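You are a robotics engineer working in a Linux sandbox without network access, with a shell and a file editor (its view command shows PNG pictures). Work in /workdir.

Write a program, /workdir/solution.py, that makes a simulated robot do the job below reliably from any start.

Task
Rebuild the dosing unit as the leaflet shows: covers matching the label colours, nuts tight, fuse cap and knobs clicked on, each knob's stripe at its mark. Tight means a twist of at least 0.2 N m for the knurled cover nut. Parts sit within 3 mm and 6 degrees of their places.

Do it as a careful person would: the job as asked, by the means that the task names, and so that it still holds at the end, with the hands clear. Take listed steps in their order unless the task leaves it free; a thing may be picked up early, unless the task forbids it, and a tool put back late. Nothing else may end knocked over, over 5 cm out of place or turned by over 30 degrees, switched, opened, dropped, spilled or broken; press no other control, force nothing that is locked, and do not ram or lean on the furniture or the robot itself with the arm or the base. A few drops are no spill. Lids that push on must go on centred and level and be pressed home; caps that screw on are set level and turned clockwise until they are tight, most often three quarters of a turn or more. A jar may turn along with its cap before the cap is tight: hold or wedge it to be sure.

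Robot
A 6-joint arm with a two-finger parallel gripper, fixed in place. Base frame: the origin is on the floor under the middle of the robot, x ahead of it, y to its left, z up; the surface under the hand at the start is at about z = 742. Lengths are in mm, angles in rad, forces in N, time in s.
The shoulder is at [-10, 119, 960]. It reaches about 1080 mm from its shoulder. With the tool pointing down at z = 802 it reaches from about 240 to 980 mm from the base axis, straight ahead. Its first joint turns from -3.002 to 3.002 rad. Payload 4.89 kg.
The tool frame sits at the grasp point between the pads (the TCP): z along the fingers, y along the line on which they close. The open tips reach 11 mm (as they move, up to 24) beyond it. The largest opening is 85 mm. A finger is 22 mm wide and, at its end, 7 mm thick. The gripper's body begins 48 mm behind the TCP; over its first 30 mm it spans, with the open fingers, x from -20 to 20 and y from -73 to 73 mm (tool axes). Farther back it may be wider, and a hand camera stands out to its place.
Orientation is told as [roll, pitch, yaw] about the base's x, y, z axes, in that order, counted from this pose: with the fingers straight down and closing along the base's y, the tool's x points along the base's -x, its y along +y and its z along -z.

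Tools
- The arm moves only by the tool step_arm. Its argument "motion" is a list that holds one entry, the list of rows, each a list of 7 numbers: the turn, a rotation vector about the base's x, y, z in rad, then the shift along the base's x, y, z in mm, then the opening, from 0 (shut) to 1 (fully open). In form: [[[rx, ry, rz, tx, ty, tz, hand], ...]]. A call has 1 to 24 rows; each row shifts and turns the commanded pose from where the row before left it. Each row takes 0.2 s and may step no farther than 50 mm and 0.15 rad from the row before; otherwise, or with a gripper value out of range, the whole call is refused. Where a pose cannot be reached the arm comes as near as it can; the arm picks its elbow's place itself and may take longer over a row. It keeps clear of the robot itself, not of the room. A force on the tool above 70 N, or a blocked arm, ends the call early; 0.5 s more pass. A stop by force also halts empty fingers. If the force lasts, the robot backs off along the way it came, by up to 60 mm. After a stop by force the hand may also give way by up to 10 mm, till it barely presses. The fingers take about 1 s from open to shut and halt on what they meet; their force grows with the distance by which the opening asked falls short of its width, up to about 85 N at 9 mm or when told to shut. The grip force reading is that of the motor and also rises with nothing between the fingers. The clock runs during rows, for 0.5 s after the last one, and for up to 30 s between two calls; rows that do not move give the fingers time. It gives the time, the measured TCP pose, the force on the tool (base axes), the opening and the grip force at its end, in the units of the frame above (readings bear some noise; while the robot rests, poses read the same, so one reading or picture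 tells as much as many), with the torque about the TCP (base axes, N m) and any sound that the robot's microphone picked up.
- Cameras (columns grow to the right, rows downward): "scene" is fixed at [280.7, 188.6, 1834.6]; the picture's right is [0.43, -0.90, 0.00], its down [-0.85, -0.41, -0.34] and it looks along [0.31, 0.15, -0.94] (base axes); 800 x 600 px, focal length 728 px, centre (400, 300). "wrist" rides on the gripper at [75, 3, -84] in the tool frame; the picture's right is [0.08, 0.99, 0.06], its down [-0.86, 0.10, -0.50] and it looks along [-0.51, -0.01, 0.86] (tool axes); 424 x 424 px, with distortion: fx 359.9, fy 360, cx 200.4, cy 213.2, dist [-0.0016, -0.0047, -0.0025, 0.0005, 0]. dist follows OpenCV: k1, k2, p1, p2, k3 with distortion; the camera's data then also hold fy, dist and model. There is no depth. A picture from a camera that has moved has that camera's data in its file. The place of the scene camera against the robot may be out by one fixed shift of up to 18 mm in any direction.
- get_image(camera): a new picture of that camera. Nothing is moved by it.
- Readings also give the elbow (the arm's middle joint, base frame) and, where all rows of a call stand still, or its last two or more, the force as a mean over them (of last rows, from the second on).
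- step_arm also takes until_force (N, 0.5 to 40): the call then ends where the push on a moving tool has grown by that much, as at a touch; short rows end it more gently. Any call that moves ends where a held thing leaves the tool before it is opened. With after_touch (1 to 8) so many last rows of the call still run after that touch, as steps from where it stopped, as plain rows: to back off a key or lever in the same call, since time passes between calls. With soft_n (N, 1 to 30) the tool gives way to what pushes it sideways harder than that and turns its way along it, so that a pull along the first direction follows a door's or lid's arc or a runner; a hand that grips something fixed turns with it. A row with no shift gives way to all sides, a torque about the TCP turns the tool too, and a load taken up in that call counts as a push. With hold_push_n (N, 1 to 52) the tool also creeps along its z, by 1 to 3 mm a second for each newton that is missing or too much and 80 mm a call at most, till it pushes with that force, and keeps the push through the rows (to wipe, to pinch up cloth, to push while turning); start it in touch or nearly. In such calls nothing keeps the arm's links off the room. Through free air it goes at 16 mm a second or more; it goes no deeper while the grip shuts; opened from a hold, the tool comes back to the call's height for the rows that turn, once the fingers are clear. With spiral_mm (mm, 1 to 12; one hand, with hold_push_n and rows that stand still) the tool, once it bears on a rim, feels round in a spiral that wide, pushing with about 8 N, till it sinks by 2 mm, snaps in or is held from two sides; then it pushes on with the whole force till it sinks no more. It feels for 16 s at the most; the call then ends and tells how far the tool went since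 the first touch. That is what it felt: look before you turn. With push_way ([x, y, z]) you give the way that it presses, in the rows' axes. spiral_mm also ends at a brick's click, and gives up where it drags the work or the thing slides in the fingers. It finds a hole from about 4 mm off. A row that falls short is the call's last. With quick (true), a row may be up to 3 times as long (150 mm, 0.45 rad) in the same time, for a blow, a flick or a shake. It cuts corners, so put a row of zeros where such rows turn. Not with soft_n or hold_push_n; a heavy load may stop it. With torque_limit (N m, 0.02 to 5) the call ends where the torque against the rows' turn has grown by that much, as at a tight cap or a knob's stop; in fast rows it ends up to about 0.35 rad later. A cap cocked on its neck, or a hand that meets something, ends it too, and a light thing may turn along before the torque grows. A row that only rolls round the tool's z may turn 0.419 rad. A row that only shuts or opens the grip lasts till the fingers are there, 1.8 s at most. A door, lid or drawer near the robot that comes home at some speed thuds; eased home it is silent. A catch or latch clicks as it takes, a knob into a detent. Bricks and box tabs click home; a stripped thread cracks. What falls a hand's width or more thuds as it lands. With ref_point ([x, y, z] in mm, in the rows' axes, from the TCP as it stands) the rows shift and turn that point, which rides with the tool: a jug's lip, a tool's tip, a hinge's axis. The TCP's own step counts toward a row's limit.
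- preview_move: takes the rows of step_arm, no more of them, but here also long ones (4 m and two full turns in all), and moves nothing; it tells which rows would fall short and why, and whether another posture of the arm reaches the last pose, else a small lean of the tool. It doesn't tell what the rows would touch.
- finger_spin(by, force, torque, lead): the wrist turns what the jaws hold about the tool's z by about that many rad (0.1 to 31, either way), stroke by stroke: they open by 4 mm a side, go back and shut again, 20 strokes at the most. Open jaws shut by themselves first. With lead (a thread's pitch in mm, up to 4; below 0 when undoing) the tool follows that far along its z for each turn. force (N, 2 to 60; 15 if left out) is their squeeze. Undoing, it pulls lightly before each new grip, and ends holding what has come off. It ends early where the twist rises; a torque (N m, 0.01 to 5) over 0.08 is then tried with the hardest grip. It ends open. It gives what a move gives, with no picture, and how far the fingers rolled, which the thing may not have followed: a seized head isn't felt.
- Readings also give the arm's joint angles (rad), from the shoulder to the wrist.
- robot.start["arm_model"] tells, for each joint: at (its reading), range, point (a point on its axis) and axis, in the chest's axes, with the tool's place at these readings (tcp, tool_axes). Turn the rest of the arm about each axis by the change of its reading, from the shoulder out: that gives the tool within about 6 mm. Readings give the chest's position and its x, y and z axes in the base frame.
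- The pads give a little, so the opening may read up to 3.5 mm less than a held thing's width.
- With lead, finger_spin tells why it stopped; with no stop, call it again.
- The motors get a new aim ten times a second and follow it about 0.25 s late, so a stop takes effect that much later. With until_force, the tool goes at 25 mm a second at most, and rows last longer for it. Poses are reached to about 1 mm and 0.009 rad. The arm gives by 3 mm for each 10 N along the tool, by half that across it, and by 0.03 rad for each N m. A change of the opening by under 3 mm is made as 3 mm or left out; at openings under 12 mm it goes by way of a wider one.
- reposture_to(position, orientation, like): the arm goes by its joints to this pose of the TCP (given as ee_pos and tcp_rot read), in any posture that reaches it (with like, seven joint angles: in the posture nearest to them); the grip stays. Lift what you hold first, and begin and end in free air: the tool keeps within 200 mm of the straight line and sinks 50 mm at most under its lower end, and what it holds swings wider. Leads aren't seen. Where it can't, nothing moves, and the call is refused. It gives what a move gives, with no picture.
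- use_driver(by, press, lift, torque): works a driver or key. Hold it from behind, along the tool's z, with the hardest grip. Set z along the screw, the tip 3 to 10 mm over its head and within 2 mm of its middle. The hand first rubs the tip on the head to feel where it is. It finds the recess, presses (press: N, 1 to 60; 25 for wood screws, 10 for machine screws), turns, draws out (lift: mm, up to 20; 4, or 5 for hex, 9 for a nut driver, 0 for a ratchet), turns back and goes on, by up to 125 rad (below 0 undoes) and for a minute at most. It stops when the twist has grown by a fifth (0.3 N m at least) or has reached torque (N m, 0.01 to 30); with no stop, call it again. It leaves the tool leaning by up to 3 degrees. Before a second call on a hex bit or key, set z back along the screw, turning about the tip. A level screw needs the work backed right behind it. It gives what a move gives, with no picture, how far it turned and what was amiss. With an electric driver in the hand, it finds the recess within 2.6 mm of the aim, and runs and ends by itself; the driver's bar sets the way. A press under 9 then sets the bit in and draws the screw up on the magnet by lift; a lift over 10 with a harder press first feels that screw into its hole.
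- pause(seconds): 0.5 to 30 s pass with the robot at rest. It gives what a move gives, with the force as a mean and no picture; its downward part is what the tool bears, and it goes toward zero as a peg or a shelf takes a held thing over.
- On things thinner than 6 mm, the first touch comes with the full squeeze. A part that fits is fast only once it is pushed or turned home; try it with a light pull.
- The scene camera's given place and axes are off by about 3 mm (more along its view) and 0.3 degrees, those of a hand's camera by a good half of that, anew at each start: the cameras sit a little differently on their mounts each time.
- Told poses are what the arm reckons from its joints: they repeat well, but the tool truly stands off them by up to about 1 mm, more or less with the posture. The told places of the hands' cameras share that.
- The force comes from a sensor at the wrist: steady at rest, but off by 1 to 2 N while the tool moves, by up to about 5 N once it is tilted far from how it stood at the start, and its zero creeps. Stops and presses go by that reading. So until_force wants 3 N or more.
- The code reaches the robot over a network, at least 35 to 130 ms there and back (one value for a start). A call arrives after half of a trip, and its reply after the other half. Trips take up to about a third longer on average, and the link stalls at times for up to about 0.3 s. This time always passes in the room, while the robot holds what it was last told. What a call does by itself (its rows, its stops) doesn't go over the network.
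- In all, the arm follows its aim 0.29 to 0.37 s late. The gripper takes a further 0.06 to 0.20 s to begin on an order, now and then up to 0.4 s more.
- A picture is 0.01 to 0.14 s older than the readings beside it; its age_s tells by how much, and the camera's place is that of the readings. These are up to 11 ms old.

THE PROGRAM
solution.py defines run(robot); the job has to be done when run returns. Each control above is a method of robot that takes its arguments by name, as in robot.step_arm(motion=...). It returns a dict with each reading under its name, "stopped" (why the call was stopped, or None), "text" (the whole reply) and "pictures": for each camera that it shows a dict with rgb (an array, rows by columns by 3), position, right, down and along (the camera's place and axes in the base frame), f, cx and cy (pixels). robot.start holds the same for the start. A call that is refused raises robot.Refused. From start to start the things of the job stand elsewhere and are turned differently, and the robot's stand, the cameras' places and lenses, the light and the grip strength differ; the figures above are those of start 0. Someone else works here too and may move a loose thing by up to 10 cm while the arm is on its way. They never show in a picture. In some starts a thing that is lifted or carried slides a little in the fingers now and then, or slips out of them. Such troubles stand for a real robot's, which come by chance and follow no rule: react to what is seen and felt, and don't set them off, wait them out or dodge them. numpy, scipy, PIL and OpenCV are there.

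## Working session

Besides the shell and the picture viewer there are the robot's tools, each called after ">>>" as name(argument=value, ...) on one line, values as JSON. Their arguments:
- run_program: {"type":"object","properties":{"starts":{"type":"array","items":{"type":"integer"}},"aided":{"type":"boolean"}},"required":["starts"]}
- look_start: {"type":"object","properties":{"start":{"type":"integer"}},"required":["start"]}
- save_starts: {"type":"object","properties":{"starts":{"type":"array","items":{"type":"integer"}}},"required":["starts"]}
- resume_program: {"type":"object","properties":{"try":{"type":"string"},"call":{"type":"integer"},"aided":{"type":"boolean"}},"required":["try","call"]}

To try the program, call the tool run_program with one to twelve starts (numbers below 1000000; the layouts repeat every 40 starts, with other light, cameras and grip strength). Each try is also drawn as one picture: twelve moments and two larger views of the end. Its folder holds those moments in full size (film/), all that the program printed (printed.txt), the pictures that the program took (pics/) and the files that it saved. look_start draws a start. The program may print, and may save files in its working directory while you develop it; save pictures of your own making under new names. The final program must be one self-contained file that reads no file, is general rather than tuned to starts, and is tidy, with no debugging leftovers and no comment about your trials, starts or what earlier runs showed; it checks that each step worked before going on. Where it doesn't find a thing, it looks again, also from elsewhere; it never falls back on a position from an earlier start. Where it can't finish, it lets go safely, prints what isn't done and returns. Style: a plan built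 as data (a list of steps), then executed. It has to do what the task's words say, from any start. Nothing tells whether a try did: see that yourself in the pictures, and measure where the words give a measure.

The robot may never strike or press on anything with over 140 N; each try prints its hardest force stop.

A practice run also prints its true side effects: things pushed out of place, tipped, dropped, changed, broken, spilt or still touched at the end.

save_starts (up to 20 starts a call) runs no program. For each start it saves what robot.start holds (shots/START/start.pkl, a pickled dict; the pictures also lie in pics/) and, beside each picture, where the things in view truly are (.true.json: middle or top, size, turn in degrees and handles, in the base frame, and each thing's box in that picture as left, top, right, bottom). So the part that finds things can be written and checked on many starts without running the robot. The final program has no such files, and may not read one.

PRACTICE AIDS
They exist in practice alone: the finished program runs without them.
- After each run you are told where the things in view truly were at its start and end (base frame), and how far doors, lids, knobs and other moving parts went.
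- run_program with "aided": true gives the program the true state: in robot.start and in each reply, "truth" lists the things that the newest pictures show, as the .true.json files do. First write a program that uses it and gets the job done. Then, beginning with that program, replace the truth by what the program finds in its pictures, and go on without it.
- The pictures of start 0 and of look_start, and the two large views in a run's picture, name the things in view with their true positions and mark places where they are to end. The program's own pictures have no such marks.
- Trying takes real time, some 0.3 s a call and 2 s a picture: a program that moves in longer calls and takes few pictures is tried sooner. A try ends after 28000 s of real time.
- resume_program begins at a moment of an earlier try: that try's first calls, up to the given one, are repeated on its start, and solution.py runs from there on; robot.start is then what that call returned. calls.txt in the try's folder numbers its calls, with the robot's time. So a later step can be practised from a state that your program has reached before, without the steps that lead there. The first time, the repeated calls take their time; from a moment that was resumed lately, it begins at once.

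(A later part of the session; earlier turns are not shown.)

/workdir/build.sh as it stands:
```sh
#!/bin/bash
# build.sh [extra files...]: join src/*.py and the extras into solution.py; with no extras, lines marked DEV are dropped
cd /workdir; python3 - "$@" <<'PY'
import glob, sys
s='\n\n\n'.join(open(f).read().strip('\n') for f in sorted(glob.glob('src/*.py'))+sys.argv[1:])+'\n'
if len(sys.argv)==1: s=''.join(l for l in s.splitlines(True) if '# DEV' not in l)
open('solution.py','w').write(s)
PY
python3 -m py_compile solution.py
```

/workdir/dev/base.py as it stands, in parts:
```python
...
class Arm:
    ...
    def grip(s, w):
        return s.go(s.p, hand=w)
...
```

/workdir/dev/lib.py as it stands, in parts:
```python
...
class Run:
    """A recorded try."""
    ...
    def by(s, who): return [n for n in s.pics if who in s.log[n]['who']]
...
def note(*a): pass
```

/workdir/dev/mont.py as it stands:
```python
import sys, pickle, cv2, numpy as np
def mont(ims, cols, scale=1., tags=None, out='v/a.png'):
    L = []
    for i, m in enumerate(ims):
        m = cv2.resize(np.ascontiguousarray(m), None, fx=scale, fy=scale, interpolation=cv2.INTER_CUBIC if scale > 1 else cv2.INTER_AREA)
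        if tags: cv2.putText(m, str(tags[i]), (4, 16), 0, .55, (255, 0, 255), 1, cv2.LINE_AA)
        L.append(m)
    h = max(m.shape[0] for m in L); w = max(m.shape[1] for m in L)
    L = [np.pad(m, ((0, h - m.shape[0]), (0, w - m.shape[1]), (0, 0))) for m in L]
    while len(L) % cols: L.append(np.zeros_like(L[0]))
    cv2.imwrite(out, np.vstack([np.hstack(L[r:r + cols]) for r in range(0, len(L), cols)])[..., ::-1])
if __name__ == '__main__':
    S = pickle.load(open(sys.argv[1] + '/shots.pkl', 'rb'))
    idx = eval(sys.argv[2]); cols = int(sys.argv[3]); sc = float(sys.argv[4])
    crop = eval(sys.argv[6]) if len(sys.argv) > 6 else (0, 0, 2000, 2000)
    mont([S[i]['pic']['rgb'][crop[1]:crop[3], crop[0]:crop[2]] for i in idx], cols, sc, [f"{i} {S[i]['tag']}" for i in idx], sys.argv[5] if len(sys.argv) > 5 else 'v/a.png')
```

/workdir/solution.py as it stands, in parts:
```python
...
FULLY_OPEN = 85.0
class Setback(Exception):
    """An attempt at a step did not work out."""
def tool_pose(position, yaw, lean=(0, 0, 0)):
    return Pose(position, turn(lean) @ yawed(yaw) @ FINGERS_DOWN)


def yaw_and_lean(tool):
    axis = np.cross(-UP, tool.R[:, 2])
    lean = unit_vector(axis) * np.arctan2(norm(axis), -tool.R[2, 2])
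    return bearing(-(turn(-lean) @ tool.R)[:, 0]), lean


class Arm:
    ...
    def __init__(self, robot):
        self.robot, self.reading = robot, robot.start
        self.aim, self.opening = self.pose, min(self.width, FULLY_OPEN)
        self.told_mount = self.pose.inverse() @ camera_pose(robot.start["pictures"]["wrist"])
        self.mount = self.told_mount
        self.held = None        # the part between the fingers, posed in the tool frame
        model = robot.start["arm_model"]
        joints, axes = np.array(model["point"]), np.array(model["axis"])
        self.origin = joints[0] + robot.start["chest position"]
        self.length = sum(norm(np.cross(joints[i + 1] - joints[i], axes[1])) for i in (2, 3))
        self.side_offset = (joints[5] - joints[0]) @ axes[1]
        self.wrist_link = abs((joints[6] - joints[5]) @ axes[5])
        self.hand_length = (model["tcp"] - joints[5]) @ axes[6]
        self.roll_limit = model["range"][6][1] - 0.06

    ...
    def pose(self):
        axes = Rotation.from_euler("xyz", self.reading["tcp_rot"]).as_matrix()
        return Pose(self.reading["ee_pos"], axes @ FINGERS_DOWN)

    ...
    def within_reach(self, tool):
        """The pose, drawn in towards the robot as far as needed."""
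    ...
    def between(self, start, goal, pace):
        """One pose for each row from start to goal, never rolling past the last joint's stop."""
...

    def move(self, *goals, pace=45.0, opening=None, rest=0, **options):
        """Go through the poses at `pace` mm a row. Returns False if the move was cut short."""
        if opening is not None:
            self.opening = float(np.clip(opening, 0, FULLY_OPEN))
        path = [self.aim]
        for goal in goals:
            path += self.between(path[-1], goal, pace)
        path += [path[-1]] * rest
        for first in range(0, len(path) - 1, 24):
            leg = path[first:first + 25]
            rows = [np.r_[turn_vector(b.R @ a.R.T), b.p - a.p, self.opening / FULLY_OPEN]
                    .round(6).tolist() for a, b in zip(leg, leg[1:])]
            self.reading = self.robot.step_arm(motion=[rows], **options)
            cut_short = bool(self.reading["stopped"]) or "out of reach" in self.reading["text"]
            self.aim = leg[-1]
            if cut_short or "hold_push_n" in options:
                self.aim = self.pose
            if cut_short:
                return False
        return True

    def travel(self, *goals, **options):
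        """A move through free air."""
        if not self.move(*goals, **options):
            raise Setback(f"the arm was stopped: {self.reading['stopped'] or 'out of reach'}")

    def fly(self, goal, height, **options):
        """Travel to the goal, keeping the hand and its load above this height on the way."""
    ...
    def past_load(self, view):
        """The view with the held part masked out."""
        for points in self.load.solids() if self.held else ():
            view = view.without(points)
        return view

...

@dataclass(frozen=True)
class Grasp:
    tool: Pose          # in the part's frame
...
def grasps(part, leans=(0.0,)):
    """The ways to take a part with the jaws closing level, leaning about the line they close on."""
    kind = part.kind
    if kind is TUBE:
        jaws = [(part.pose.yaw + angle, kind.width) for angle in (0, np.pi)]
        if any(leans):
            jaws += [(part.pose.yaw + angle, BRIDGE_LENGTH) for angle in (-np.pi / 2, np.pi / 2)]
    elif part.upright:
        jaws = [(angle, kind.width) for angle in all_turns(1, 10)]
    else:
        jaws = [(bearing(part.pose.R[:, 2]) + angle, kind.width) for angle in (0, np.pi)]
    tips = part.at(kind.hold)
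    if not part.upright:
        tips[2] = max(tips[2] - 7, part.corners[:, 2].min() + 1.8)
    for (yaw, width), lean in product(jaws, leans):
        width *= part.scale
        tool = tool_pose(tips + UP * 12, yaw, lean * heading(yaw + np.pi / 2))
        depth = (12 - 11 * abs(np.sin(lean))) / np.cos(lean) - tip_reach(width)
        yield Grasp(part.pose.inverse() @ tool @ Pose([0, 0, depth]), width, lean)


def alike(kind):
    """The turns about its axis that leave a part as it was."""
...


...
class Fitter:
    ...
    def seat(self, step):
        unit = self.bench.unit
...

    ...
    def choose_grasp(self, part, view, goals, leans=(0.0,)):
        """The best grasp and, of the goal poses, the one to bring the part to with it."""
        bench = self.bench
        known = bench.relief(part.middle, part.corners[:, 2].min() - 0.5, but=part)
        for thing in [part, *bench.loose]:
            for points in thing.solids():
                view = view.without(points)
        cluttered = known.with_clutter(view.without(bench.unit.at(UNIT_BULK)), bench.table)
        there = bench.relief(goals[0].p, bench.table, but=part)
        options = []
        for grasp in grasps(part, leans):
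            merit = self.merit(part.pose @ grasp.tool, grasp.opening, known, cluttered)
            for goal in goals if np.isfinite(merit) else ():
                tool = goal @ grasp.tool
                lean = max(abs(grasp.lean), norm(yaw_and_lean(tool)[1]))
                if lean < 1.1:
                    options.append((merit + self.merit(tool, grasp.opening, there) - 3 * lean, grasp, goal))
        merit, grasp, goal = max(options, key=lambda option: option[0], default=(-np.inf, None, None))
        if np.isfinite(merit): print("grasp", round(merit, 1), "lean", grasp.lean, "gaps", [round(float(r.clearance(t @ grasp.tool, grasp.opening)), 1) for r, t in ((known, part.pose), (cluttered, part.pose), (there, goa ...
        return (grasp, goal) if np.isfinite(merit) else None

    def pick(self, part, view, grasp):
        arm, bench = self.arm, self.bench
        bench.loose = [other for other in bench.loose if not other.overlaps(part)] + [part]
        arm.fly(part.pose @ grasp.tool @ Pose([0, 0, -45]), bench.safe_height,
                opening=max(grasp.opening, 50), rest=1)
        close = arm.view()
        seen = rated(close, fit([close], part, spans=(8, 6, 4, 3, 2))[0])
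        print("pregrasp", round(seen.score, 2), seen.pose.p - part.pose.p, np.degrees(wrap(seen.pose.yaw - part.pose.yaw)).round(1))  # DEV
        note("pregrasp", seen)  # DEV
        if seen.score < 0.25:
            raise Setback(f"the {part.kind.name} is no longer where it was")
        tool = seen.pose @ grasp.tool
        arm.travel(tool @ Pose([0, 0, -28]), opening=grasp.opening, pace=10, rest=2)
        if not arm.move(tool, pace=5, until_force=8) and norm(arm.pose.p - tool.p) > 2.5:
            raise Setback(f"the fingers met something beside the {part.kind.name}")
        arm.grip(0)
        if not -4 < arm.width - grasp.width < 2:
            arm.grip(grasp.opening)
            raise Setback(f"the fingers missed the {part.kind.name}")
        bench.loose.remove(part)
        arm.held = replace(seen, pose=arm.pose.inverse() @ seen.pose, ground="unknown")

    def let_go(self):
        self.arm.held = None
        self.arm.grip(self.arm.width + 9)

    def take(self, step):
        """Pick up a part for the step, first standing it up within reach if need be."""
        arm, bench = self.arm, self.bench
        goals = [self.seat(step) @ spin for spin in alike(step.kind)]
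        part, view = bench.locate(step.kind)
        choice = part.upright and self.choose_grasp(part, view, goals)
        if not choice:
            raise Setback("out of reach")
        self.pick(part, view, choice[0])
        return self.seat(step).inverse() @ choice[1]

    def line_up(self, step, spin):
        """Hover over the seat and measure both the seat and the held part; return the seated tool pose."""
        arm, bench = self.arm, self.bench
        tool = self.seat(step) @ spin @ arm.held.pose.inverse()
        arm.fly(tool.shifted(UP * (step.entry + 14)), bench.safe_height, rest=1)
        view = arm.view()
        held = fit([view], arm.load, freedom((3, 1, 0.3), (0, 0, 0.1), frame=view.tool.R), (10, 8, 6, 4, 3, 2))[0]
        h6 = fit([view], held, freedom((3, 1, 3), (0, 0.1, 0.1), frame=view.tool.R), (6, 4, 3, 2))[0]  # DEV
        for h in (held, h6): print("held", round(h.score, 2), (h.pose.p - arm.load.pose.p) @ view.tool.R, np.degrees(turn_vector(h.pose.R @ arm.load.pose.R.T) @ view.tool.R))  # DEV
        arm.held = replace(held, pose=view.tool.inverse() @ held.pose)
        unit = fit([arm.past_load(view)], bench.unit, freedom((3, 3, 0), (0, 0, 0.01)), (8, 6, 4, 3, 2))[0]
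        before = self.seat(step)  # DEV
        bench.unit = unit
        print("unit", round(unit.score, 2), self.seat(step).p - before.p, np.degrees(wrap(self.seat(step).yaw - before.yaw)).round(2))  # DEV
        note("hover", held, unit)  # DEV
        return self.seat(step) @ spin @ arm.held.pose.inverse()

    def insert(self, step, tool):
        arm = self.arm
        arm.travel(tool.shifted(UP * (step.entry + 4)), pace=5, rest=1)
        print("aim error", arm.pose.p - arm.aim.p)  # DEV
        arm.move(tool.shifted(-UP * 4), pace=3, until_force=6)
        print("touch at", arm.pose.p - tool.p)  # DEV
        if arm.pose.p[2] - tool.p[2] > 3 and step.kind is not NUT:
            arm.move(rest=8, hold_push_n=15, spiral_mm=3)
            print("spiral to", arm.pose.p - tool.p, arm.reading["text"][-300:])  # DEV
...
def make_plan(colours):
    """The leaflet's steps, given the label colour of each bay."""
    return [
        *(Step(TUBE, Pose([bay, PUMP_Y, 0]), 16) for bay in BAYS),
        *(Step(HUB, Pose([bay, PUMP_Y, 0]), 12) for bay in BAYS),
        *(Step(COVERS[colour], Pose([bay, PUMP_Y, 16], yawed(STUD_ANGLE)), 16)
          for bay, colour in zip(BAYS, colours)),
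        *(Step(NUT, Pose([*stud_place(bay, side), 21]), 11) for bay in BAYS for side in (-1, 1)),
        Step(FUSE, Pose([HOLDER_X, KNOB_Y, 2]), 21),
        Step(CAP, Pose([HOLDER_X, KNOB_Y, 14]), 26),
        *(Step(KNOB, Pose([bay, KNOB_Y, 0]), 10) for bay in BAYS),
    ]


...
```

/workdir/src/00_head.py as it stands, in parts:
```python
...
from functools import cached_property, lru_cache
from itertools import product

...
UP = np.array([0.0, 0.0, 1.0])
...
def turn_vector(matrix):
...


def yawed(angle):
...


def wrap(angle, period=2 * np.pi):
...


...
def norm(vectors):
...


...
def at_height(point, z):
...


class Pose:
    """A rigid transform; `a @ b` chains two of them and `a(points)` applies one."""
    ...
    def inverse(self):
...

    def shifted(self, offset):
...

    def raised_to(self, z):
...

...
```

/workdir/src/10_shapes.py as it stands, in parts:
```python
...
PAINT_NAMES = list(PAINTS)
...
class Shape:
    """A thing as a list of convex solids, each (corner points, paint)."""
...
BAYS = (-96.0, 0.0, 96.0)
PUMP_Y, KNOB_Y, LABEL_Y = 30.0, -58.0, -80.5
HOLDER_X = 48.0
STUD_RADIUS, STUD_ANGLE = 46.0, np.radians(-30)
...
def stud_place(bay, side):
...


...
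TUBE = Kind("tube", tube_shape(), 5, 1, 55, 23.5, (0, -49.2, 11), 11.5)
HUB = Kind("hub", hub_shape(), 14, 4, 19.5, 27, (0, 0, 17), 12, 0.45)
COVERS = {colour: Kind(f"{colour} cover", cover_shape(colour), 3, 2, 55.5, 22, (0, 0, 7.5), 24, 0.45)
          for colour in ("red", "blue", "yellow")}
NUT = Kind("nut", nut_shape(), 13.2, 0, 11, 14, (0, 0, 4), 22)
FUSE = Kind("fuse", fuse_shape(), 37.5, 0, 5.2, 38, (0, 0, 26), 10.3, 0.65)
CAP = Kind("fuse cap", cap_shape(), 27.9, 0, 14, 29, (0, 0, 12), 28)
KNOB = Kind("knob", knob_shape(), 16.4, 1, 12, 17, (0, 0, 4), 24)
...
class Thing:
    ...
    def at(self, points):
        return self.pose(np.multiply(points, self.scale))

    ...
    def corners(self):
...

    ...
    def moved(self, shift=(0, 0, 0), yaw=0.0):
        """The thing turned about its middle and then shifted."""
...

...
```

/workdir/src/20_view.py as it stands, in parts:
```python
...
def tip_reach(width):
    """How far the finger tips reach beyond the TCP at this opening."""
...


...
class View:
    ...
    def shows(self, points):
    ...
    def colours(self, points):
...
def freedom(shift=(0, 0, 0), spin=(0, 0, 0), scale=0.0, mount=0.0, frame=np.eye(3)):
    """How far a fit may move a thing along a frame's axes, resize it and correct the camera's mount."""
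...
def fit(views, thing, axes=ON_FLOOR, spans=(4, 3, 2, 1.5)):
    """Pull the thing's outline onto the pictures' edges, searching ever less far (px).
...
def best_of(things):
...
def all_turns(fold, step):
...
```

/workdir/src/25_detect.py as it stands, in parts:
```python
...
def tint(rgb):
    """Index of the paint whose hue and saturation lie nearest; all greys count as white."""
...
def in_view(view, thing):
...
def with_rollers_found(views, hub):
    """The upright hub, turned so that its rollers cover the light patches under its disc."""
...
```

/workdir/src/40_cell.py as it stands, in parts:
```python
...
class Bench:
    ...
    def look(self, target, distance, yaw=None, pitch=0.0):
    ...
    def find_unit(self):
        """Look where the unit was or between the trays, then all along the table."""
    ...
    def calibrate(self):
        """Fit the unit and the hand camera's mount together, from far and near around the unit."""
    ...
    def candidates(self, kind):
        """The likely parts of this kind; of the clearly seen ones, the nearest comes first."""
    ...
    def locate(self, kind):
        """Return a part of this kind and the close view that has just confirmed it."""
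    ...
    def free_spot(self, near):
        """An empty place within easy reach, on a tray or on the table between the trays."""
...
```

```bash
cd /workdir && python3 - <<'E'
s=open('src/30_arm.py').read()
a=s.index('    def move(self'); b=s.index('    def travel(self')
s=s[:a]+'''    def record(self, reading):
        self.reading = reading
        self.sounds += str(reading.get("heard", ""))

    def move(self, *goals, pace=45.0, opening=None, rest=0, **options):
        """Go through the poses at `pace` mm a row. Returns False if the move was cut short."""
        if opening is not None:
            self.opening = float(np.clip(opening, 0, FULLY_OPEN))
        path = [self.pose]
        for goal in goals:
            path += self.between(path[-1], goal, pace)
        path += [path[-1]] * rest
        for first in range(0, len(path) - 1, 24):
            leg = path[first:first + 25]
            rows = [np.r_[turn_vector(b.R @ a.R.T), b.p - a.p, self.opening / FULLY_OPEN]
                    .round(6).tolist() for a, b in zip(leg, leg[1:])]
            self.record(self.robot.step_arm(motion=[rows], **options))
            if self.reading["stopped"] or "out of reach" in self.reading["text"]:
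                return False
        return True

    def ease_off(self):
        """Take back a downward push, so that the hand does not lunge when it opens."""
        for _ in range(4):
            if self.force[2] > 4:
                self.move(self.pose.shifted(UP * 0.36 * self.force[2]), pace=5, rest=2)

'''+s[b:]
s=s.replace("self.aim, self.opening = self.pose, min(self.width, FULLY_OPEN)","self.opening, self.sounds = min(self.width, FULLY_OPEN), \"\"").replace("self.aim","self.pose")
open('src/30_arm.py','w').write(s)

s=open('src/50_work.py').read()
s=s.replace('''        tips[2] = max(tips[2] - 7, part.corners[:, 2].min() + 1.8)''','''        tips = part.at([0, 0, max(kind.height / 2, 15)])
        tips[2] = max(tips[2] - 7, part.corners[:, 2].min() + 1.2)''')
s=s.replace('''        print("pregrasp"''','''        if part.kind is HUB and part.upright:
            seen = with_rollers_found([view, close], seen)
        print("pregrasp"''')
s=s.replace('''        arm.held = replace(seen, pose=arm.pose.inverse() @ seen.pose, ground="unknown")
''','''        in_hand = arm.pose.inverse() @ seen.pose
        in_hand.p[1] = grasp.tool.inverse().p[1]
        arm.held = replace(seen, pose=in_hand, ground="unknown")
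''')
a=s.index('    def let_go(self')
s=s[:a]+'''    def let_go(self):
        arm = self.arm
        arm.ease_off()
        arm.held = None
        arm.grip(arm.width + 9)
        arm.travel(arm.pose @ Pose([0, 0, -30]), pace=10)

    def set_down(self, goal):
        """Stand the held part on the table at this pose."""
        arm = self.arm
        tool = goal @ arm.held.pose.inverse()
        arm.fly(tool.shifted(20 * UP), self.bench.safe_height, rest=1)
        arm.travel(tool.shifted(10 * UP), pace=5, rest=1)
        arm.move(tool.shifted(-6 * UP), pace=1.5, until_force=4)
        print("set down at", arm.pose.p - tool.p)  # DEV
        self.bench.loose.append(replace(arm.load, score=1.0))
        self.let_go()

    def restand(self, part):
        """Fetch a part that lies on its side or too far off, and stand it up within easy reach."""
        spot = self.bench.free_spot(part.middle)
        part, view = self.bench.locate(part.kind)
        goals = [Pose(spot, yawed(angle)) for angle in all_turns(1, 20)]
        choice = self.choose_grasp(part, view, goals, LEANS)
        if not choice:
            raise Setback(f"the {part.kind.name} is out of reach")
        self.pick(part, view, choice[0])
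        self.set_down(choice[1])

    def take(self, step):
        """Pick up a part for the step; return how it is to be turned on its seat."""
        for _ in range(3):
            part, view = self.bench.locate(step.kind)
            goals = [self.seat(step) @ spin for spin in alike(step.kind)]
            choice = part.upright and self.choose_grasp(part, view, goals)
            if choice:
                self.pick(part, view, choice[0])
                return self.seat(step).inverse() @ choice[1]
            self.restand(part)
        raise Setback(f"the {step.kind.name} could not be stood up within reach")

    def measure_load(self, view):
        """Find the held part in the picture, allowing for a slide between the fingers."""
        arm, frame = self.arm, view.tool.R
        load = arm.load
        spin = 0.1 if load.kind is KNOB or load.kind.radius > 30 else 0.0
        held = fit([view], load, freedom((3, 1, 0), (0, 0, spin), frame=frame), (6, 4, 3, 2))[0]
        slid = best_of(fit([view], load.moved(frame @ [x, 0, 0]), freedom((3, 1, 3), (0, 0.1, spin), frame=frame),
                           (12, 10, 8, 6, 4, 3, 2))[0] for x in (-6, -3, 0, 3, 6))
        for h in (held, slid): print("held", round(h.score, 2), (h.pose.p - load.pose.p) @ frame, np.degrees(turn_vector(h.pose.R @ load.pose.R.T) @ frame))  # DEV
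        if norm(held.pose.p - load.pose.p) > 1.8 or slid.score > held.score + 0.15:
            print("SLID")  # DEV
            held = slid
        arm.held = replace(held, pose=view.tool.inverse() @ held.pose)

    def line_up(self, step, spin):
        """Hover over the seat and measure both the seat and the held part; return the seated tool pose."""
        arm, bench = self.arm, self.bench
        for _ in range(3):
            tool = self.seat(step) @ spin @ arm.held.pose.inverse()
            arm.fly(tool.shifted(UP * (step.entry + 16)), bench.safe_height, rest=1)
            view = arm.view()
            self.measure_load(view)
            unit = fit([arm.past_load(view)], bench.unit, freedom((3, 3, 0), (0, 0, 0.01)), (8, 6, 4, 3, 2))[0]
            print("unit", round(unit.score, 2), unit.at(step.seat.p) - self.seat(step).p, np.degrees(wrap(unit.pose.yaw - bench.unit.pose.yaw)).round(2))  # DEV
            note("hover", arm.load, unit)  # DEV
            if unit.score > 0.5:
                bench.unit = unit
                return self.seat(step) @ spin @ arm.held.pose.inverse()
            bench.find_unit()
        raise Setback("the seat could not be made out")

    def insert(self, step, tool):
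        """Lower the held part until it bears, feeling for the way in if it catches."""
        arm = self.arm
        arm.sounds = ""
        if arm.move(tool.shifted(UP * (step.entry + 8)), pace=4, rest=1, until_force=6):
            print("aim error", arm.pose.p - tool.shifted(UP * (step.entry + 8)).p)  # DEV
            arm.move(tool.shifted(UP * (step.entry + 5)), tool.shifted(-6 * UP), pace=2.5, until_force=6)
        print("touch at", arm.pose.p - tool.p)  # DEV
        if arm.pose.p[2] - tool.p[2] > step.slack + 2:
            arm.move(rest=8, hold_push_n=12, spiral_mm=3)
            print("spiral to", arm.pose.p - tool.p)  # DEV
        for twist in (0.2, -0.2, 0.5, -0.5) if step.kind is HUB else ():
            if arm.pose.p[2] - tool.p[2] > step.slack + 2:
                arm.move(Pose(at_height(tool.p, arm.pose.p[2]), yawed(twist) @ tool.R), rest=3, hold_push_n=5, torque_limit=0.2)
                print("twisted to", arm.pose.p - tool.p)  # DEV
        if arm.pose.p[2] - tool.p[2] > step.slack + 2.5:
            raise Setback(f"the {step.kind.name} did not go in")

    def lay(self, step):
        self.let_go()

    def click(self, step):
        """Press the held part until it is heard to snap on."""
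        arm = self.arm
        for force in (25, 40, 52, 52):
            if "snap" not in arm.sounds:
                arm.move(rest=8, hold_push_n=force)
        if "snap" not in arm.sounds:
            raise Setback(f"the {step.kind.name} did not click on")
        self.let_go()

    def screw(self, step):
        """Run the held nut down its stud and tighten it."""
        arm = self.arm
        arm.held = None
        for _ in range(3):
            arm.record(self.robot.finger_spin(by=26, force=30, torque=NUT_TORQUE, lead=1.0))
            arm.opening = arm.width
            print("spun", self.seat(step).inverse()(arm.pose([0, 0, tip_reach(21)])))  # DEV
            if arm.reading["stopped"]:
                break
        tight = "torque" in str(arm.reading["stopped"])
        arm.travel(arm.pose.shifted(30 * UP), pace=10)
        if not tight:
            raise Setback("the nut did not come tight")

    def check(self, step):
        arm, bench = self.arm, self.bench
        arm.travel(tool_pose(arm.pose.p + 25 * UP, yaw_and_lean(arm.pose)[0]), opening=FULLY_OPEN, rest=3)
        view = arm.view()
        part = Thing(step.kind, self.seat(step), bench.unit.scale)
        seen = fit([view], part, freedom((3, 3, 0), (0, 0, 0.1)), (8, 6, 4, 3, 2))[0]
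        print("check", round(seen.score, 2), seen.pose.p - part.pose.p, np.degrees(wrap(seen.pose.yaw - part.pose.yaw)).round(1))  # DEV
        note("check", seen)  # DEV
        solids = [(step.seat(points), paint) for points, paint in step.kind.shape.solids]
        bench.unit = replace(bench.unit, shape=Shape(bench.unit.shape.solids + solids))

    def recover(self):
        """After a setback: find out whether a part is still held, and lift the hand clear."""
        arm = self.arm
        arm.ease_off()
        if arm.held:
            arm.grip(0)
            if arm.width < 4:
                print("LOST at", arm.load.pose.p)  # DEV
                self.bench.loose.append(replace(arm.load, pose=arm.load.pose.raised_to(self.bench.table), score=1.0))
                arm.held = None
        arm.move(arm.within_reach(arm.pose.shifted(40 * UP)), pace=10)

    def perform(self, step):
        print("=====", step.kind.name, step.seat.p)  # DEV
        for _ in range(4):
            try:
                if not self.arm.held:
                    spin = self.take(step)
                self.insert(step, self.line_up(step, spin))
                step.fasten(self, step)
                self.check(step)
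                return
            except Setback as setback:
                print(f"SETBACK {setback}")
                self.recover()
        raise Setback("it failed four times")
'''
s=s.replace("@dataclass(frozen=True)\nclass Grasp","LEANS = np.radians([-60, -50, -40, -32, -20, 0, 20, 32, 40, 50, 60])\nNUT_TORQUE = 0.3\n\n\n@dataclass(frozen=True)\nclass Grasp")
s=s.replace('''        options = []
        for grasp in grasps(part, leans):
            merit = self.merit(part.pose @ grasp.tool, grasp.opening, known, cluttered)
            for goal in goals if np.isfinite(merit) else ():
                tool = goal @ grasp.tool
                lean = max(abs(grasp.lean), norm(yaw_and_lean(tool)[1]))
                if lean < 1.1:
                    options.append((merit + self.merit(tool, grasp.opening, there) - 3 * lean, grasp, goal))
''','''        takes = []
        for grasp in grasps(part, leans):
            lean = max(abs(grasp.lean), norm(yaw_and_lean(goals[0] @ grasp.tool)[1]))
            if lean < 1.1:
                takes.append((self.merit(part.pose @ grasp.tool, grasp.opening, known, cluttered) - 3 * lean, grasp))
        options = [(merit + self.merit(goal @ grasp.tool, grasp.opening, there), grasp, goal)
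                   for merit, grasp in sorted(takes, key=lambda take: -take[0])[:36] for goal in goals]
''')
open('src/50_work.py','w').write(s)
E
cat > src/60_plan.py <<'E'
# ------------------------------------------------------------------------------------ plan

@dataclass(frozen=True)
class Step:
    kind: Kind
    seat: Pose          # in the unit's frame
    entry: float        # this far above its seat the part first meets the unit
    slack: float = 0    # and this far above it the part may rest before it is fastened
    fasten: callable = Fitter.lay


def make_plan(colours):
    """The leaflet's steps, given the label colour of each bay."""
    return [
        *(Step(TUBE, Pose([bay, PUMP_Y, 0]), 16) for bay in BAYS),
        *(Step(HUB, Pose([bay, PUMP_Y, 0]), 12) for bay in BAYS),
        *(Step(COVERS[colour], Pose([bay, PUMP_Y, 16], yawed(STUD_ANGLE)), 16)
          for bay, colour in zip(BAYS, colours)),
        *(Step(NUT, Pose([*stud_place(bay, side), 21]), 11, 7, Fitter.screw) for bay in BAYS for side in (-1, 1)),
        Step(FUSE, Pose([HOLDER_X, KNOB_Y, 0]), 23),
        Step(CAP, Pose([HOLDER_X, KNOB_Y, 13.5]), 25, 3, Fitter.click),
        *(Step(KNOB, Pose([bay, KNOB_Y, 0]), 10, 3, Fitter.click) for bay in BAYS),
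    ]


def label_colours(views, unit):
    """The colour of each bay's label."""
    spots = np.array([[x, LABEL_Y + y, 0] for x in range(-30, 31, 2) for y in (-5, 0, 5)])
    tints = [np.concatenate([tint(view.colours(points))[view.shows(points)] for view in views])
             for points in (unit.at(spots + [bay, 0, 0]) for bay in BAYS)]
    return max(permutations(COVERS), key=lambda colours: sum(
        np.sum(seen == PAINT_NAMES.index(colour)) for seen, colour in zip(tints, colours)))


def run(robot):
    fitter = Fitter(robot)
    fitter.bench.find_unit()
    views = fitter.bench.calibrate()
    plan = make_plan(label_colours(views, fitter.bench.unit))
    try:
        for step in plan:
            fitter.perform(step)
        print("ALL DONE")
    except Setback as setback:
        print("FAILED", setback)
    fitter.bench.look(fitter.bench.unit.pose.p, 330, pitch=0.3)
E
sed -i 's/from itertools import product/from itertools import permutations, product/' src/00_head.py
./build.sh dev/wrap.py && cat > dev/t.py <<'E'
from lib import *
import time
for d in ('007_start15','007_start37'):
    r=Run('runs/'+d); F=Fitter(r); b=F.bench; F.arm.mount=r.arm.mount; b.unit=r.unit; b.table=b.cells[...,2]=r.table
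    print(label_colours([r.view(n) for n in r.by('calibrate')], r.unit))
    for n in r.by('sweep')[:8]: b.note(r.view(n))
    for k in (TUBE,*COVERS.values(),FUSE):
      for p in b.candidates(k)[:1 if k is FUSE else 3]:
        t0=time.time(); v=max((r.view(n) for n in r.by('sweep')),key=lambda v:in_view(v,p)-norm(v.camera.p-p.pose.p)/1000)
        c=F.choose_grasp(p,v,[Pose([450,-50,r.table], yawed(a)) for a in all_turns(1, 20)],LEANS); print(k.name,p.pose.p,round(time.time()-t0,1))
E
python3 dev/t.py
```

```text
('red', 'blue', 'yellow')
grasp 35.7 lean 0.0 gaps [50.0, 15.7, 50.0]
tube [ 773.68 -116.3   740.07] 1.2
grasp 35.6 lean 0.0 gaps [50.0, 50.0, 50.0]
tube [822.19 416.53 740.07] 1.1
grasp 34.2 lean -0.5585053606381855 gaps [50.0, 50.0, 36.6]
tube [889.5  510.82 740.07] 1.0
grasp 36.0 lean 0.0 gaps [37.2, 26.7, 24.0]
red cover [687.51 -80.57 740.07] 1.6
grasp 34.9 lean -0.3490658503988659 gaps [36.7, 36.7, 33.4]
blue cover [901.06 385.75 740.07] 1.1
grasp 34.9 lean -0.3490658503988659 gaps [36.3, 19.0, 32.0]
yellow cover [801.   544.79 740.07] 1.1
grasp 36.0 lean 0.0 gaps [50.0, 50.0, 50.0]
fuse [ 531.35 -185.05  740.07] 1.2
('red', 'blue', 'yellow')
grasp 34.9 lean 0.3490658503988659 gaps [26.6, 21.5, 50.0]
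tube [641.27 125.8  751.13] 1.2
grasp 35.9 lean 0.0 gaps [15.2, 15.2, 50.0]
tube [527.24 703.08 751.13] 0.8
grasp 32.8 lean -0.6981317007977318 gaps [42.5, 8.9, 50.0]
tube [639.3  711.21 751.13] 0.9
grasp 34.8 lean -0.3490658503988659 gaps [29.6, 29.6, 19.4]
red cover [634.03 791.11 751.13] 1.3
grasp 35.8 lean 0.0 gaps [28.4, 13.8, 12.3]
blue cover [493.37 783.51 751.13] 1.2
grasp 35.8 lean 0.0 gaps [42.0, 42.0, 9.7]
yellow cover [741.08 128.02 751.13] 1.5
grasp 25.9 lean -0.5585053606381855 gaps [50.0, 3.8, 50.0]
fuse [439.32 -82.89 752.05] 0.9
```

>>> run_program(starts=[1000,1001,1002,1003,1004,1005,1015,1037], aided=true)

```text
start 1000: the program ran to its end; ended at 1810 s after 396 calls; force stops 0; side effects: dosing hood is still touched; picture: runs/009_start1000/film.png
truly, at the start (base frame, mm): white dosing unit middle [569.0, 346.0, 787.0], turned 67.0 degrees; cream squeeze tube middle [781.0, 129.0, 756.0], turned 43.0 degrees; orange roller hub middle [569.0, 561.0, 759.0], turned -30.0 degrees; red pump cover middle [692.0, 624.0, 757.0], turned 149.0 degrees; cream squeeze tube middle [566.0, 635.0, 757.0], turned -162.0 degrees; orange roller hub middle [451.0, 752.0, 759.0], turned -56.0 degrees; blue pump cover middle [585.0, 759.0, 757.0], turned 27.0 degrees; cream squeeze tube middle [710.0, 78.0, 756.0], turned -73.0 degrees; orange roller hub middle [834.0, 32.0, 759.0], turned 54.0 degrees; yellow pump cover middle [683.0, 733.0, 757.0], turned -120.0 degrees; ceramic fuse middle [548.0, -94.0, 760.0], turned 4.0 degrees; knurled cover nut middle [478.0, 677.0, 753.0], turned -57.0 degrees; knurled cover nut middle [473.0, 617.0, 753.0], turned -80.0 degrees; black speed knob middle [738.0, 12.0, 754.0], turned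 -103.0 degrees; knurled cover nut middle [482.0, 576.0, 753.0], turned -21.0 degrees; knurled cover nut middle [566.0, 98.0, 753.0], turned 152.0 degrees
truly, at the end (base frame, mm): white dosing unit middle [554.0, 343.0, 787.0], turned 67.0 degrees; cream squeeze tube middle [535.0, 350.0, 811.0], turned 67.0 degrees; red pump cover middle [490.0, 269.0, 826.0], turned 67.0 degrees; cream squeeze tube middle [572.0, 436.0, 811.0], turned 67.0 degrees; blue pump cover middle [526.0, 355.0, 826.0], turned 67.0 degrees; cream squeeze tube middle [499.0, 265.0, 811.0], turned 67.0 degrees; yellow pump cover middle [561.0, 440.0, 826.0], turned -113.0 degrees; ceramic fuse middle [623.0, 365.0, 819.0], turned 55.0 degrees; knurled cover nut middle [597.0, 468.0, 827.0], turned 53.0 degrees; knurled cover nut middle [561.0, 382.0, 827.0], turned -2.0 degrees; knurled cover nut middle [526.0, 414.0, 827.0], turned -51.0 degrees; knurled cover nut middle [454.0, 242.0, 827.0], turned -138.0 degrees; knurled cover nut middle [525.0, 296.0, 827.0], turned 28.0 degrees; knurled cover nut middle [490.0, 328.0, 827.0], turned -119.0 degrees; grey fuse cap middle [580.0, 345.0, 1021.0], turned -102.0 degrees; leaflet middle [954.0, 386.0, 870.0], turned -79.0 degrees

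start 1001: the program ran to its end; ended at 1566 s after 373 calls; force stops 0; side effects: dosing nut0 is still touched; picture: runs/009_start1001/film.png
truly, at the start (base frame, mm): white dosing unit middle [621.0, 375.0, 775.0], turned 165.0 degrees; cream squeeze tube middle [611.0, 777.0, 747.0], turned 89.0 degrees; orange roller hub middle [623.0, 624.0, 749.0], turned 73.0 degrees; red pump cover middle [730.0, 652.0, 747.0], turned -132.0 degrees; cream squeeze tube middle [651.0, 683.0, 747.0], turned -173.0 degrees; orange roller hub middle [522.0, 782.0, 749.0], turned -151.0 degrees; blue pump cover middle [733.0, 782.0, 747.0], turned -134.0 degrees; cream squeeze tube middle [760.0, 157.0, 747.0], turned 10.0 degrees; orange roller hub middle [883.0, 99.0, 749.0], turned 80.0 degrees; yellow pump cover middle [859.0, 194.0, 747.0], turned 29.0 degrees; ceramic fuse middle [716.0, 9.0, 754.0], turned 35.0 degrees; knurled cover nut middle [556.0, 720.0, 743.0], turned 25.0 degrees; knurled cover nut middle [531.0, 676.0, 743.0], turned -178.0 degrees; black speed knob middle [793.0, 79.0, 744.0], turned -12.0 degrees; knurled cover nut middle [525.0, 636.0, 743.0], turned 25.0 degrees; knurled cover nut middle [651.0, 166.0, 743.0], turned 167.0 degrees
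truly, at the end (base frame, mm): white dosing unit middle [618.0, 372.0, 775.0], turned 164.0 degrees; cream squeeze tube middle [528.0, 378.0, 799.0], turned 164.0 degrees; red pump cover middle [696.0, 320.0, 813.0], turned 165.0 degrees; cream squeeze tube middle [614.0, 354.0, 799.0], turned 164.0 degrees; blue pump cover middle [610.0, 343.0, 813.0], turned 164.0 degrees; cream squeeze tube middle [699.0, 330.0, 799.0], turned 164.0 degrees; yellow pump cover middle [525.0, 367.0, 814.0], turned -15.0 degrees; knurled cover nut middle [643.0, 405.0, 994.0], turned 61.0 degrees; knurled cover nut middle [581.0, 374.0, 814.0], turned -171.0 degrees; knurled cover nut middle [554.0, 337.0, 815.0], turned -56.0 degrees; knurled cover nut middle [666.0, 350.0, 814.0], turned 121.0 degrees; knurled cover nut middle [726.0, 289.0, 814.0], turned 2.0 degrees; knurled cover nut middle [640.0, 313.0, 814.0], turned -77.0 degrees; green drain tray middle [644.0, 711.0, 740.0], turned -90.0 degrees; leaflet middle [1016.0, 473.0, 864.0], turned -78.0 degrees; green drain tray middle [781.0, 98.0, 740.0], turned -75.0 degrees

start 1002: the program ran to its end; ended at 244 s after 97 calls; force stops 0; side effects: none; picture: runs/009_start1002/film.png
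truly, at the start (base frame, mm): white dosing unit middle [643.0, 274.0, 788.0], turned -20.0 degrees; cream squeeze tube middle [775.0, 715.0, 759.0], turned 93.0 degrees; orange roller hub middle [673.0, 540.0, 761.0], turned -5.0 degrees; red pump cover middle [663.0, 728.0, 759.0], turned -128.0 degrees; cream squeeze tube middle [838.0, 32.0, 759.0], turned -41.0 degrees; orange roller hub middle [555.0, 731.0, 761.0], turned -31.0 degrees; blue pump cover middle [762.0, 573.0, 759.0], turned -119.0 degrees; cream squeeze tube middle [705.0, 57.0, 759.0], turned -64.0 degrees; orange roller hub middle [814.0, -65.0, 761.0], turned -177.0 degrees; yellow pump cover middle [664.0, 630.0, 759.0], turned 40.0 degrees; ceramic fuse middle [633.0, -86.0, 766.0], turned -123.0 degrees; knurled cover nut middle [578.0, 636.0, 755.0], turned -67.0 degrees; knurled cover nut middle [568.0, 584.0, 755.0], turned -178.0 degrees; black speed knob middle [754.0, -5.0, 756.0], turned 14.0 degrees; knurled cover nut middle [603.0, 543.0, 755.0], turned -171.0 degrees; knurled cover nut middle [536.0, 80.0, 751.0], turned -58.0 degrees
truly, at the end (base frame, mm): white dosing unit middle [643.0, 274.0, 788.0], turned -20.0 degrees; cream squeeze tube middle [775.0, 715.0, 759.0], turned 93.0 degrees; orange roller hub middle [673.0, 540.0, 761.0], turned -5.0 degrees; red pump cover middle [663.0, 728.0, 759.0], turned -128.0 degrees; cream squeeze tube middle [565.0, 322.0, 811.0], turned -20.0 degrees; orange roller hub middle [555.0, 731.0, 761.0], turned -31.0 degrees; blue pump cover middle [762.0, 573.0, 759.0], turned -119.0 degrees; cream squeeze tube middle [651.0, 292.0, 811.0], turned -20.0 degrees; orange roller hub middle [814.0, -65.0, 761.0], turned -177.0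 degrees; yellow pump cover middle [664.0, 630.0, 759.0], turned 40.0 degrees; ceramic fuse middle [633.0, -86.0, 766.0], turned -123.0 degrees; knurled cover nut middle [578.0, 636.0, 755.0], turned -67.0 degrees; knurled cover nut middle [568.0, 584.0, 755.0], turned -178.0 degrees; black speed knob middle [754.0, -5.0, 756.0], turned 14.0 degrees; knurled cover nut middle [603.0, 543.0, 755.0], turned -171.0 degrees; knurled cover nut middle [536.0, 80.0, 751.0], turned -58.0 degrees

start 1003: the program ran to its end; ended at 479 s after 197 calls; force stops 0; side effects: none; picture: runs/009_start1003/film.png
truly, at the start (base frame, mm): white dosing unit middle [465.0, 355.0, 779.0], turned -11.0 degrees; cream squeeze tube middle [430.0, 791.0, 746.0], turned -60.0 degrees; orange roller hub middle [484.0, 636.0, 749.0], turned -171.0 degrees; red pump cover middle [535.0, 798.0, 746.0], turned -17.0 degrees; cream squeeze tube middle [461.0, 708.0, 746.0], turned 97.0 degrees; orange roller hub middle [337.0, 784.0, 749.0], turned 40.0 degrees; blue pump cover middle [596.0, 699.0, 746.0], turned 106.0 degrees; cream squeeze tube middle [722.0, 139.0, 746.0], turned 74.0 degrees; orange roller hub middle [736.0, 24.0, 749.0], turned 104.0 degrees; yellow pump cover middle [598.0, 142.0, 746.0], turned 40.0 degrees; ceramic fuse middle [461.0, -58.0, 755.0], turned -26.0 degrees; knurled cover nut middle [358.0, 731.0, 742.0], turned 63.0 degrees; knurled cover nut middle [362.0, 671.0, 742.0], turned -60.0 degrees; black speed knob middle [625.0, 77.0, 744.0], turned -110.0 degrees; knurled cover nut middle [371.0, 613.0, 742.0], turned -117.0 degrees; knurled cover nut middle [466.0, 88.0, 742.0], turned -56.0 degrees
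truly, at the end (base frame, mm): white dosing unit middle [465.0, 355.0, 779.0], turned -11.0 degrees; cream squeeze tube middle [568.0, 357.0, 805.0], turned -11.0 degrees; orange roller hub middle [570.0, 369.0, 807.0], turned 170.0 degrees; red pump cover middle [535.0, 798.0, 746.0], turned -17.0 degrees; cream squeeze tube middle [469.0, 376.0, 805.0], turned -11.0 degrees; orange roller hub middle [471.0, 388.0, 807.0], turned -10.0 degrees; blue pump cover middle [596.0, 699.0, 746.0], turned 106.0 degrees; cream squeeze tube middle [371.0, 394.0, 805.0], turned -11.0 degrees; orange roller hub middle [373.0, 407.0, 807.0], turned 169.0 degrees; yellow pump cover middle [598.0, 142.0, 746.0], turned 40.0 degrees; knurled cover nut middle [358.0, 731.0, 742.0], turned 63.0 degrees; knurled cover nut middle [362.0, 671.0, 742.0], turned -60.0 degrees; knurled cover nut middle [371.0, 613.0, 742.0], turned -117.0 degrees; knurled cover nut middle [466.0, 88.0, 742.0], turned -56.0 degrees; knurled cover nut middle [505.0, 102.0, 742.0], turned 0.0 degrees; knurled cover nut middle [555.0, 82.0, 742.0], turned -178.0 degrees

start 1004: the program ran to its end; ended at 465 s after 213 calls; force stops 0; side effects: dosing hub1 is still touched; picture: runs/009_start1004/film.png
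truly, at the start (base frame, mm): white dosing unit middle [456.0, 396.0, 797.0], turned -2.0 degrees; cream squeeze tube middle [500.0, 789.0, 764.0], turned -55.0 degrees; orange roller hub middle [515.0, 587.0, 767.0], turned -174.0 degrees; red pump cover middle [730.0, 200.0, 764.0], turned 162.0 degrees; cream squeeze tube middle [510.0, 668.0, 764.0], turned 142.0 degrees; orange roller hub middle [393.0, 797.0, 767.0], turned -127.0 degrees; blue pump cover middle [638.0, 638.0, 764.0], turned -81.0 degrees; cream squeeze tube middle [625.0, 177.0, 764.0], turned -51.0 degrees; orange roller hub middle [770.0, 92.0, 767.0], turned 16.0 degrees; yellow pump cover middle [621.0, 775.0, 764.0], turned -30.0 degrees; ceramic fuse middle [576.0, 24.0, 773.0], turned 151.0 degrees; knurled cover nut middle [424.0, 716.0, 760.0], turned 68.0 degrees; knurled cover nut middle [389.0, 645.0, 760.0], turned 44.0 degrees; black speed knob middle [660.0, 108.0, 762.0], turned 124.0 degrees; knurled cover nut middle [401.0, 593.0, 760.0], turned -140.0 degrees; knurled cover nut middle [549.0, 197.0, 760.0], turned 37.0 degrees
truly, at the end (base frame, mm): white dosing unit middle [456.0, 396.0, 797.0], turned -2.0 degrees; cream squeeze tube middle [557.0, 416.0, 823.0], turned -2.0 degrees; orange roller hub middle [457.0, 430.0, 826.0], turned 177.0 degrees; red pump cover middle [730.0, 200.0, 764.0], turned 162.0 degrees; cream squeeze tube middle [457.0, 418.0, 823.0], turned -2.0 degrees; orange roller hub middle [475.0, 414.0, 1012.0], turned -2.0 degrees; blue pump cover middle [638.0, 638.0, 764.0], turned -81.0 degrees; cream squeeze tube middle [356.0, 421.0, 823.0], turned -1.0 degrees; orange roller hub middle [356.0, 432.0, 826.0], turned -1.0 degrees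; yellow pump cover middle [621.0, 775.0, 764.0], turned -30.0 degrees; ceramic fuse middle [576.0, 24.0, 773.0], turned 151.0 degrees; knurled cover nut middle [424.0, 716.0, 760.0], turned 68.0 degrees; knurled cover nut middle [389.0, 645.0, 760.0], turned 44.0 degrees; black speed knob middle [660.0, 108.0, 762.0], turned 124.0 degrees; knurled cover nut middle [401.0, 593.0, 760.0], turned -140.0 degrees; knurled cover nut middle [549.0, 197.0, 760.0], turned 37.0 degrees

start 1005: the program ran to its end; ended at 1633 s after 353 calls; force stops 0; side effects: dosing fuse is still touched; picture: runs/009_start1005/film.png
truly, at the start (base frame, mm): white dosing unit middle [487.0, 408.0, 779.0], turned 89.0 degrees; cream squeeze tube middle [634.0, 792.0, 747.0], turned -159.0 degrees; orange roller hub middle [508.0, 628.0, 750.0], turned 156.0 degrees; red pump cover middle [503.0, 807.0, 747.0], turned 46.0 degrees; cream squeeze tube middle [730.0, 138.0, 747.0], turned 35.0 degrees; orange roller hub middle [385.0, 800.0, 750.0], turned -31.0 degrees; blue pump cover middle [634.0, 681.0, 747.0], turned 89.0 degrees; cream squeeze tube middle [639.0, 164.0, 747.0], turned -72.0 degrees; orange roller hub middle [743.0, 44.0, 750.0], turned 15.0 degrees; yellow pump cover middle [500.0, 709.0, 747.0], turned -1.0 degrees; ceramic fuse middle [495.0, 6.0, 755.0], turned 81.0 degrees; knurled cover nut middle [401.0, 750.0, 743.0], turned -91.0 degrees; knurled cover nut middle [415.0, 711.0, 743.0], turned 80.0 degrees; black speed knob middle [667.0, 88.0, 744.0], turned 132.0 degrees; knurled cover nut middle [424.0, 653.0, 743.0], turned 81.0 degrees; knurled cover nut middle [548.0, 157.0, 743.0], turned -160.0 degrees
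truly, at the end (base frame, mm): white dosing unit middle [486.0, 407.0, 779.0], turned 89.0 degrees; cream squeeze tube middle [467.0, 506.0, 805.0], turned 90.0 degrees; red pump cover middle [452.0, 308.0, 821.0], turned 89.0 degrees; cream squeeze tube middle [465.0, 407.0, 805.0], turned 89.0 degrees; blue pump cover middle [453.0, 407.0, 821.0], turned 89.0 degrees; cream squeeze tube middle [464.0, 308.0, 805.0], turned 89.0 degrees; yellow pump cover middle [455.0, 506.0, 821.0], turned -91.0 degrees; ceramic fuse middle [527.0, 438.0, 988.0], turned 147.0 degrees; knurled cover nut middle [479.0, 547.0, 822.0], turned 162.0 degrees; knurled cover nut middle [477.0, 448.0, 822.0], turned -60.0 degrees; black speed knob middle [667.0, 88.0, 744.0], turned 132.0 degrees; knurled cover nut middle [430.0, 466.0, 822.0], turned -16.0 degrees; knurled cover nut middle [476.0, 349.0, 822.0], turned 89.0 degrees; knurled cover nut middle [429.0, 367.0, 822.0], turned -34.0 degrees; knurled cover nut middle [428.0, 268.0, 822.0], turned -2.0 degrees; black speed knob middle [603.0, 53.0, 744.0], turned 150.0 degrees

start 1015: the program ran to its end; ended at 898 s after 343 calls; force stops 0; side effects: none; picture: runs/009_start1015/film.png
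truly, at the start (base frame, mm): white dosing unit middle [744.0, 151.0, 782.0], turned 166.0 degrees; cream squeeze tube middle [952.0, 563.0, 751.0], turned -81.0 degrees; orange roller hub middle [824.0, 389.0, 753.0], turned 42.0 degrees; red pump cover middle [701.0, -91.0, 751.0], turned 53.0 degrees; cream squeeze tube middle [861.0, 468.0, 751.0], turned 163.0 degrees; orange roller hub middle [764.0, 604.0, 753.0], turned 27.0 degrees; blue pump cover middle [952.0, 425.0, 751.0], turned 101.0 degrees; cream squeeze tube middle [794.0, -131.0, 751.0], turned 120.0 degrees; orange roller hub middle [777.0, -215.0, 754.0], turned -70.0 degrees; yellow pump cover middle [853.0, 577.0, 751.0], turned -27.0 degrees; ceramic fuse middle [537.0, -180.0, 759.0], turned 111.0 degrees; knurled cover nut middle [755.0, 548.0, 747.0], turned 100.0 degrees; knurled cover nut middle [771.0, 461.0, 747.0], turned 55.0 degrees; black speed knob middle [700.0, -167.0, 749.0], turned -146.0 degrees; knurled cover nut middle [774.0, 411.0, 747.0], turned -102.0 degrees; knurled cover nut middle [525.0, -29.0, 743.0], turned -165.0 degrees
truly, at the end (base frame, mm): white dosing unit middle [744.0, 151.0, 782.0], turned 166.0 degrees; cream squeeze tube middle [952.0, 563.0, 751.0], turned -81.0 degrees; orange roller hub middle [824.0, 389.0, 753.0], turned 42.0 degrees; red pump cover middle [701.0, -91.0, 751.0], turned 53.0 degrees; cream squeeze tube middle [740.0, 132.0, 807.0], turned 166.0 degrees; orange roller hub middle [764.0, 604.0, 753.0], turned 27.0 degrees; blue pump cover middle [952.0, 425.0, 751.0], turned 101.0 degrees; cream squeeze tube middle [832.0, 109.0, 807.0], turned 166.0 degrees; orange roller hub middle [777.0, -215.0, 754.0], turned -70.0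 degrees; yellow pump cover middle [853.0, 577.0, 751.0], turned -27.0 degrees; knurled cover nut middle [755.0, 548.0, 747.0], turned 100.0 degrees; knurled cover nut middle [771.0, 461.0, 747.0], turned 55.0 degrees; knurled cover nut middle [774.0, 411.0, 747.0], turned -102.0 degrees; knurled cover nut middle [525.0, -29.0, 743.0], turned -165.0 degrees; black speed knob middle [696.0, -252.0, 749.0], turned -102.0 degrees; knurled cover nut middle [472.0, 9.0, 743.0], turned -108.0 degrees

start 1037: the program ran to its end; ended at 336 s after 152 calls; force stops 0; side effects: dosing hub0 is still touched; picture: runs/009_start1037/film.png
truly, at the start (base frame, mm): white dosing unit middle [485.0, 348.0, 790.0], turned 164.0 degrees; cream squeeze tube middle [637.0, 700.0, 761.0], turned -15.0 degrees; orange roller hub middle [531.0, 606.0, 763.0], turned 81.0 degrees; red pump cover middle [635.0, 791.0, 761.0], turned 171.0 degrees; cream squeeze tube middle [531.0, 692.0, 761.0], turned 19.0 degrees; orange roller hub middle [428.0, 772.0, 763.0], turned -179.0 degrees; blue pump cover middle [495.0, 783.0, 761.0], turned 92.0 degrees; cream squeeze tube middle [637.0, 114.0, 760.0], turned -28.0 degrees; orange roller hub middle [738.0, 41.0, 763.0], turned -82.0 degrees; yellow pump cover middle [741.0, 127.0, 760.0], turned 114.0 degrees; ceramic fuse middle [443.0, -105.0, 751.0], turned -97.0 degrees; knurled cover nut middle [440.0, 718.0, 757.0], turned -139.0 degrees; knurled cover nut middle [439.0, 675.0, 757.0], turned -131.0 degrees; black speed knob middle [675.0, 56.0, 758.0], turned -37.0 degrees; knurled cover nut middle [439.0, 610.0, 757.0], turned 167.0 degrees; knurled cover nut middle [512.0, 71.0, 757.0], turned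 -178.0 degrees
truly, at the end (base frame, mm): white dosing unit middle [484.0, 344.0, 790.0], turned 164.0 degrees; cream squeeze tube middle [393.0, 351.0, 813.0], turned 164.0 degrees; orange roller hub middle [515.0, 350.0, 1000.0], turned -18.0 degrees; red pump cover middle [635.0, 791.0, 761.0], turned 171.0 degrees; cream squeeze tube middle [479.0, 326.0, 813.0], turned 164.0 degrees; orange roller hub middle [428.0, 772.0, 763.0], turned -179.0 degrees; blue pump cover middle [495.0, 783.0, 761.0], turned 92.0 degrees; cream squeeze tube middle [566.0, 301.0, 813.0], turned 164.0 degrees; orange roller hub middle [563.0, 290.0, 816.0], turned -106.0 degrees; yellow pump cover middle [741.0, 127.0, 760.0], turned 114.0 degrees; ceramic fuse middle [443.0, -105.0, 751.0], turned -97.0 degrees; knurled cover nut middle [440.0, 718.0, 757.0], turned -139.0 degrees; knurled cover nut middle [439.0, 675.0, 757.0], turned -131.0 degrees; black speed knob middle [675.0, 56.0, 758.0], turned -37.0 degrees; knurled cover nut middle [439.0, 610.0, 757.0], turned 167.0 degrees; knurled cover nut middle [512.0, 71.0, 757.0], turned -178.0 degrees
```

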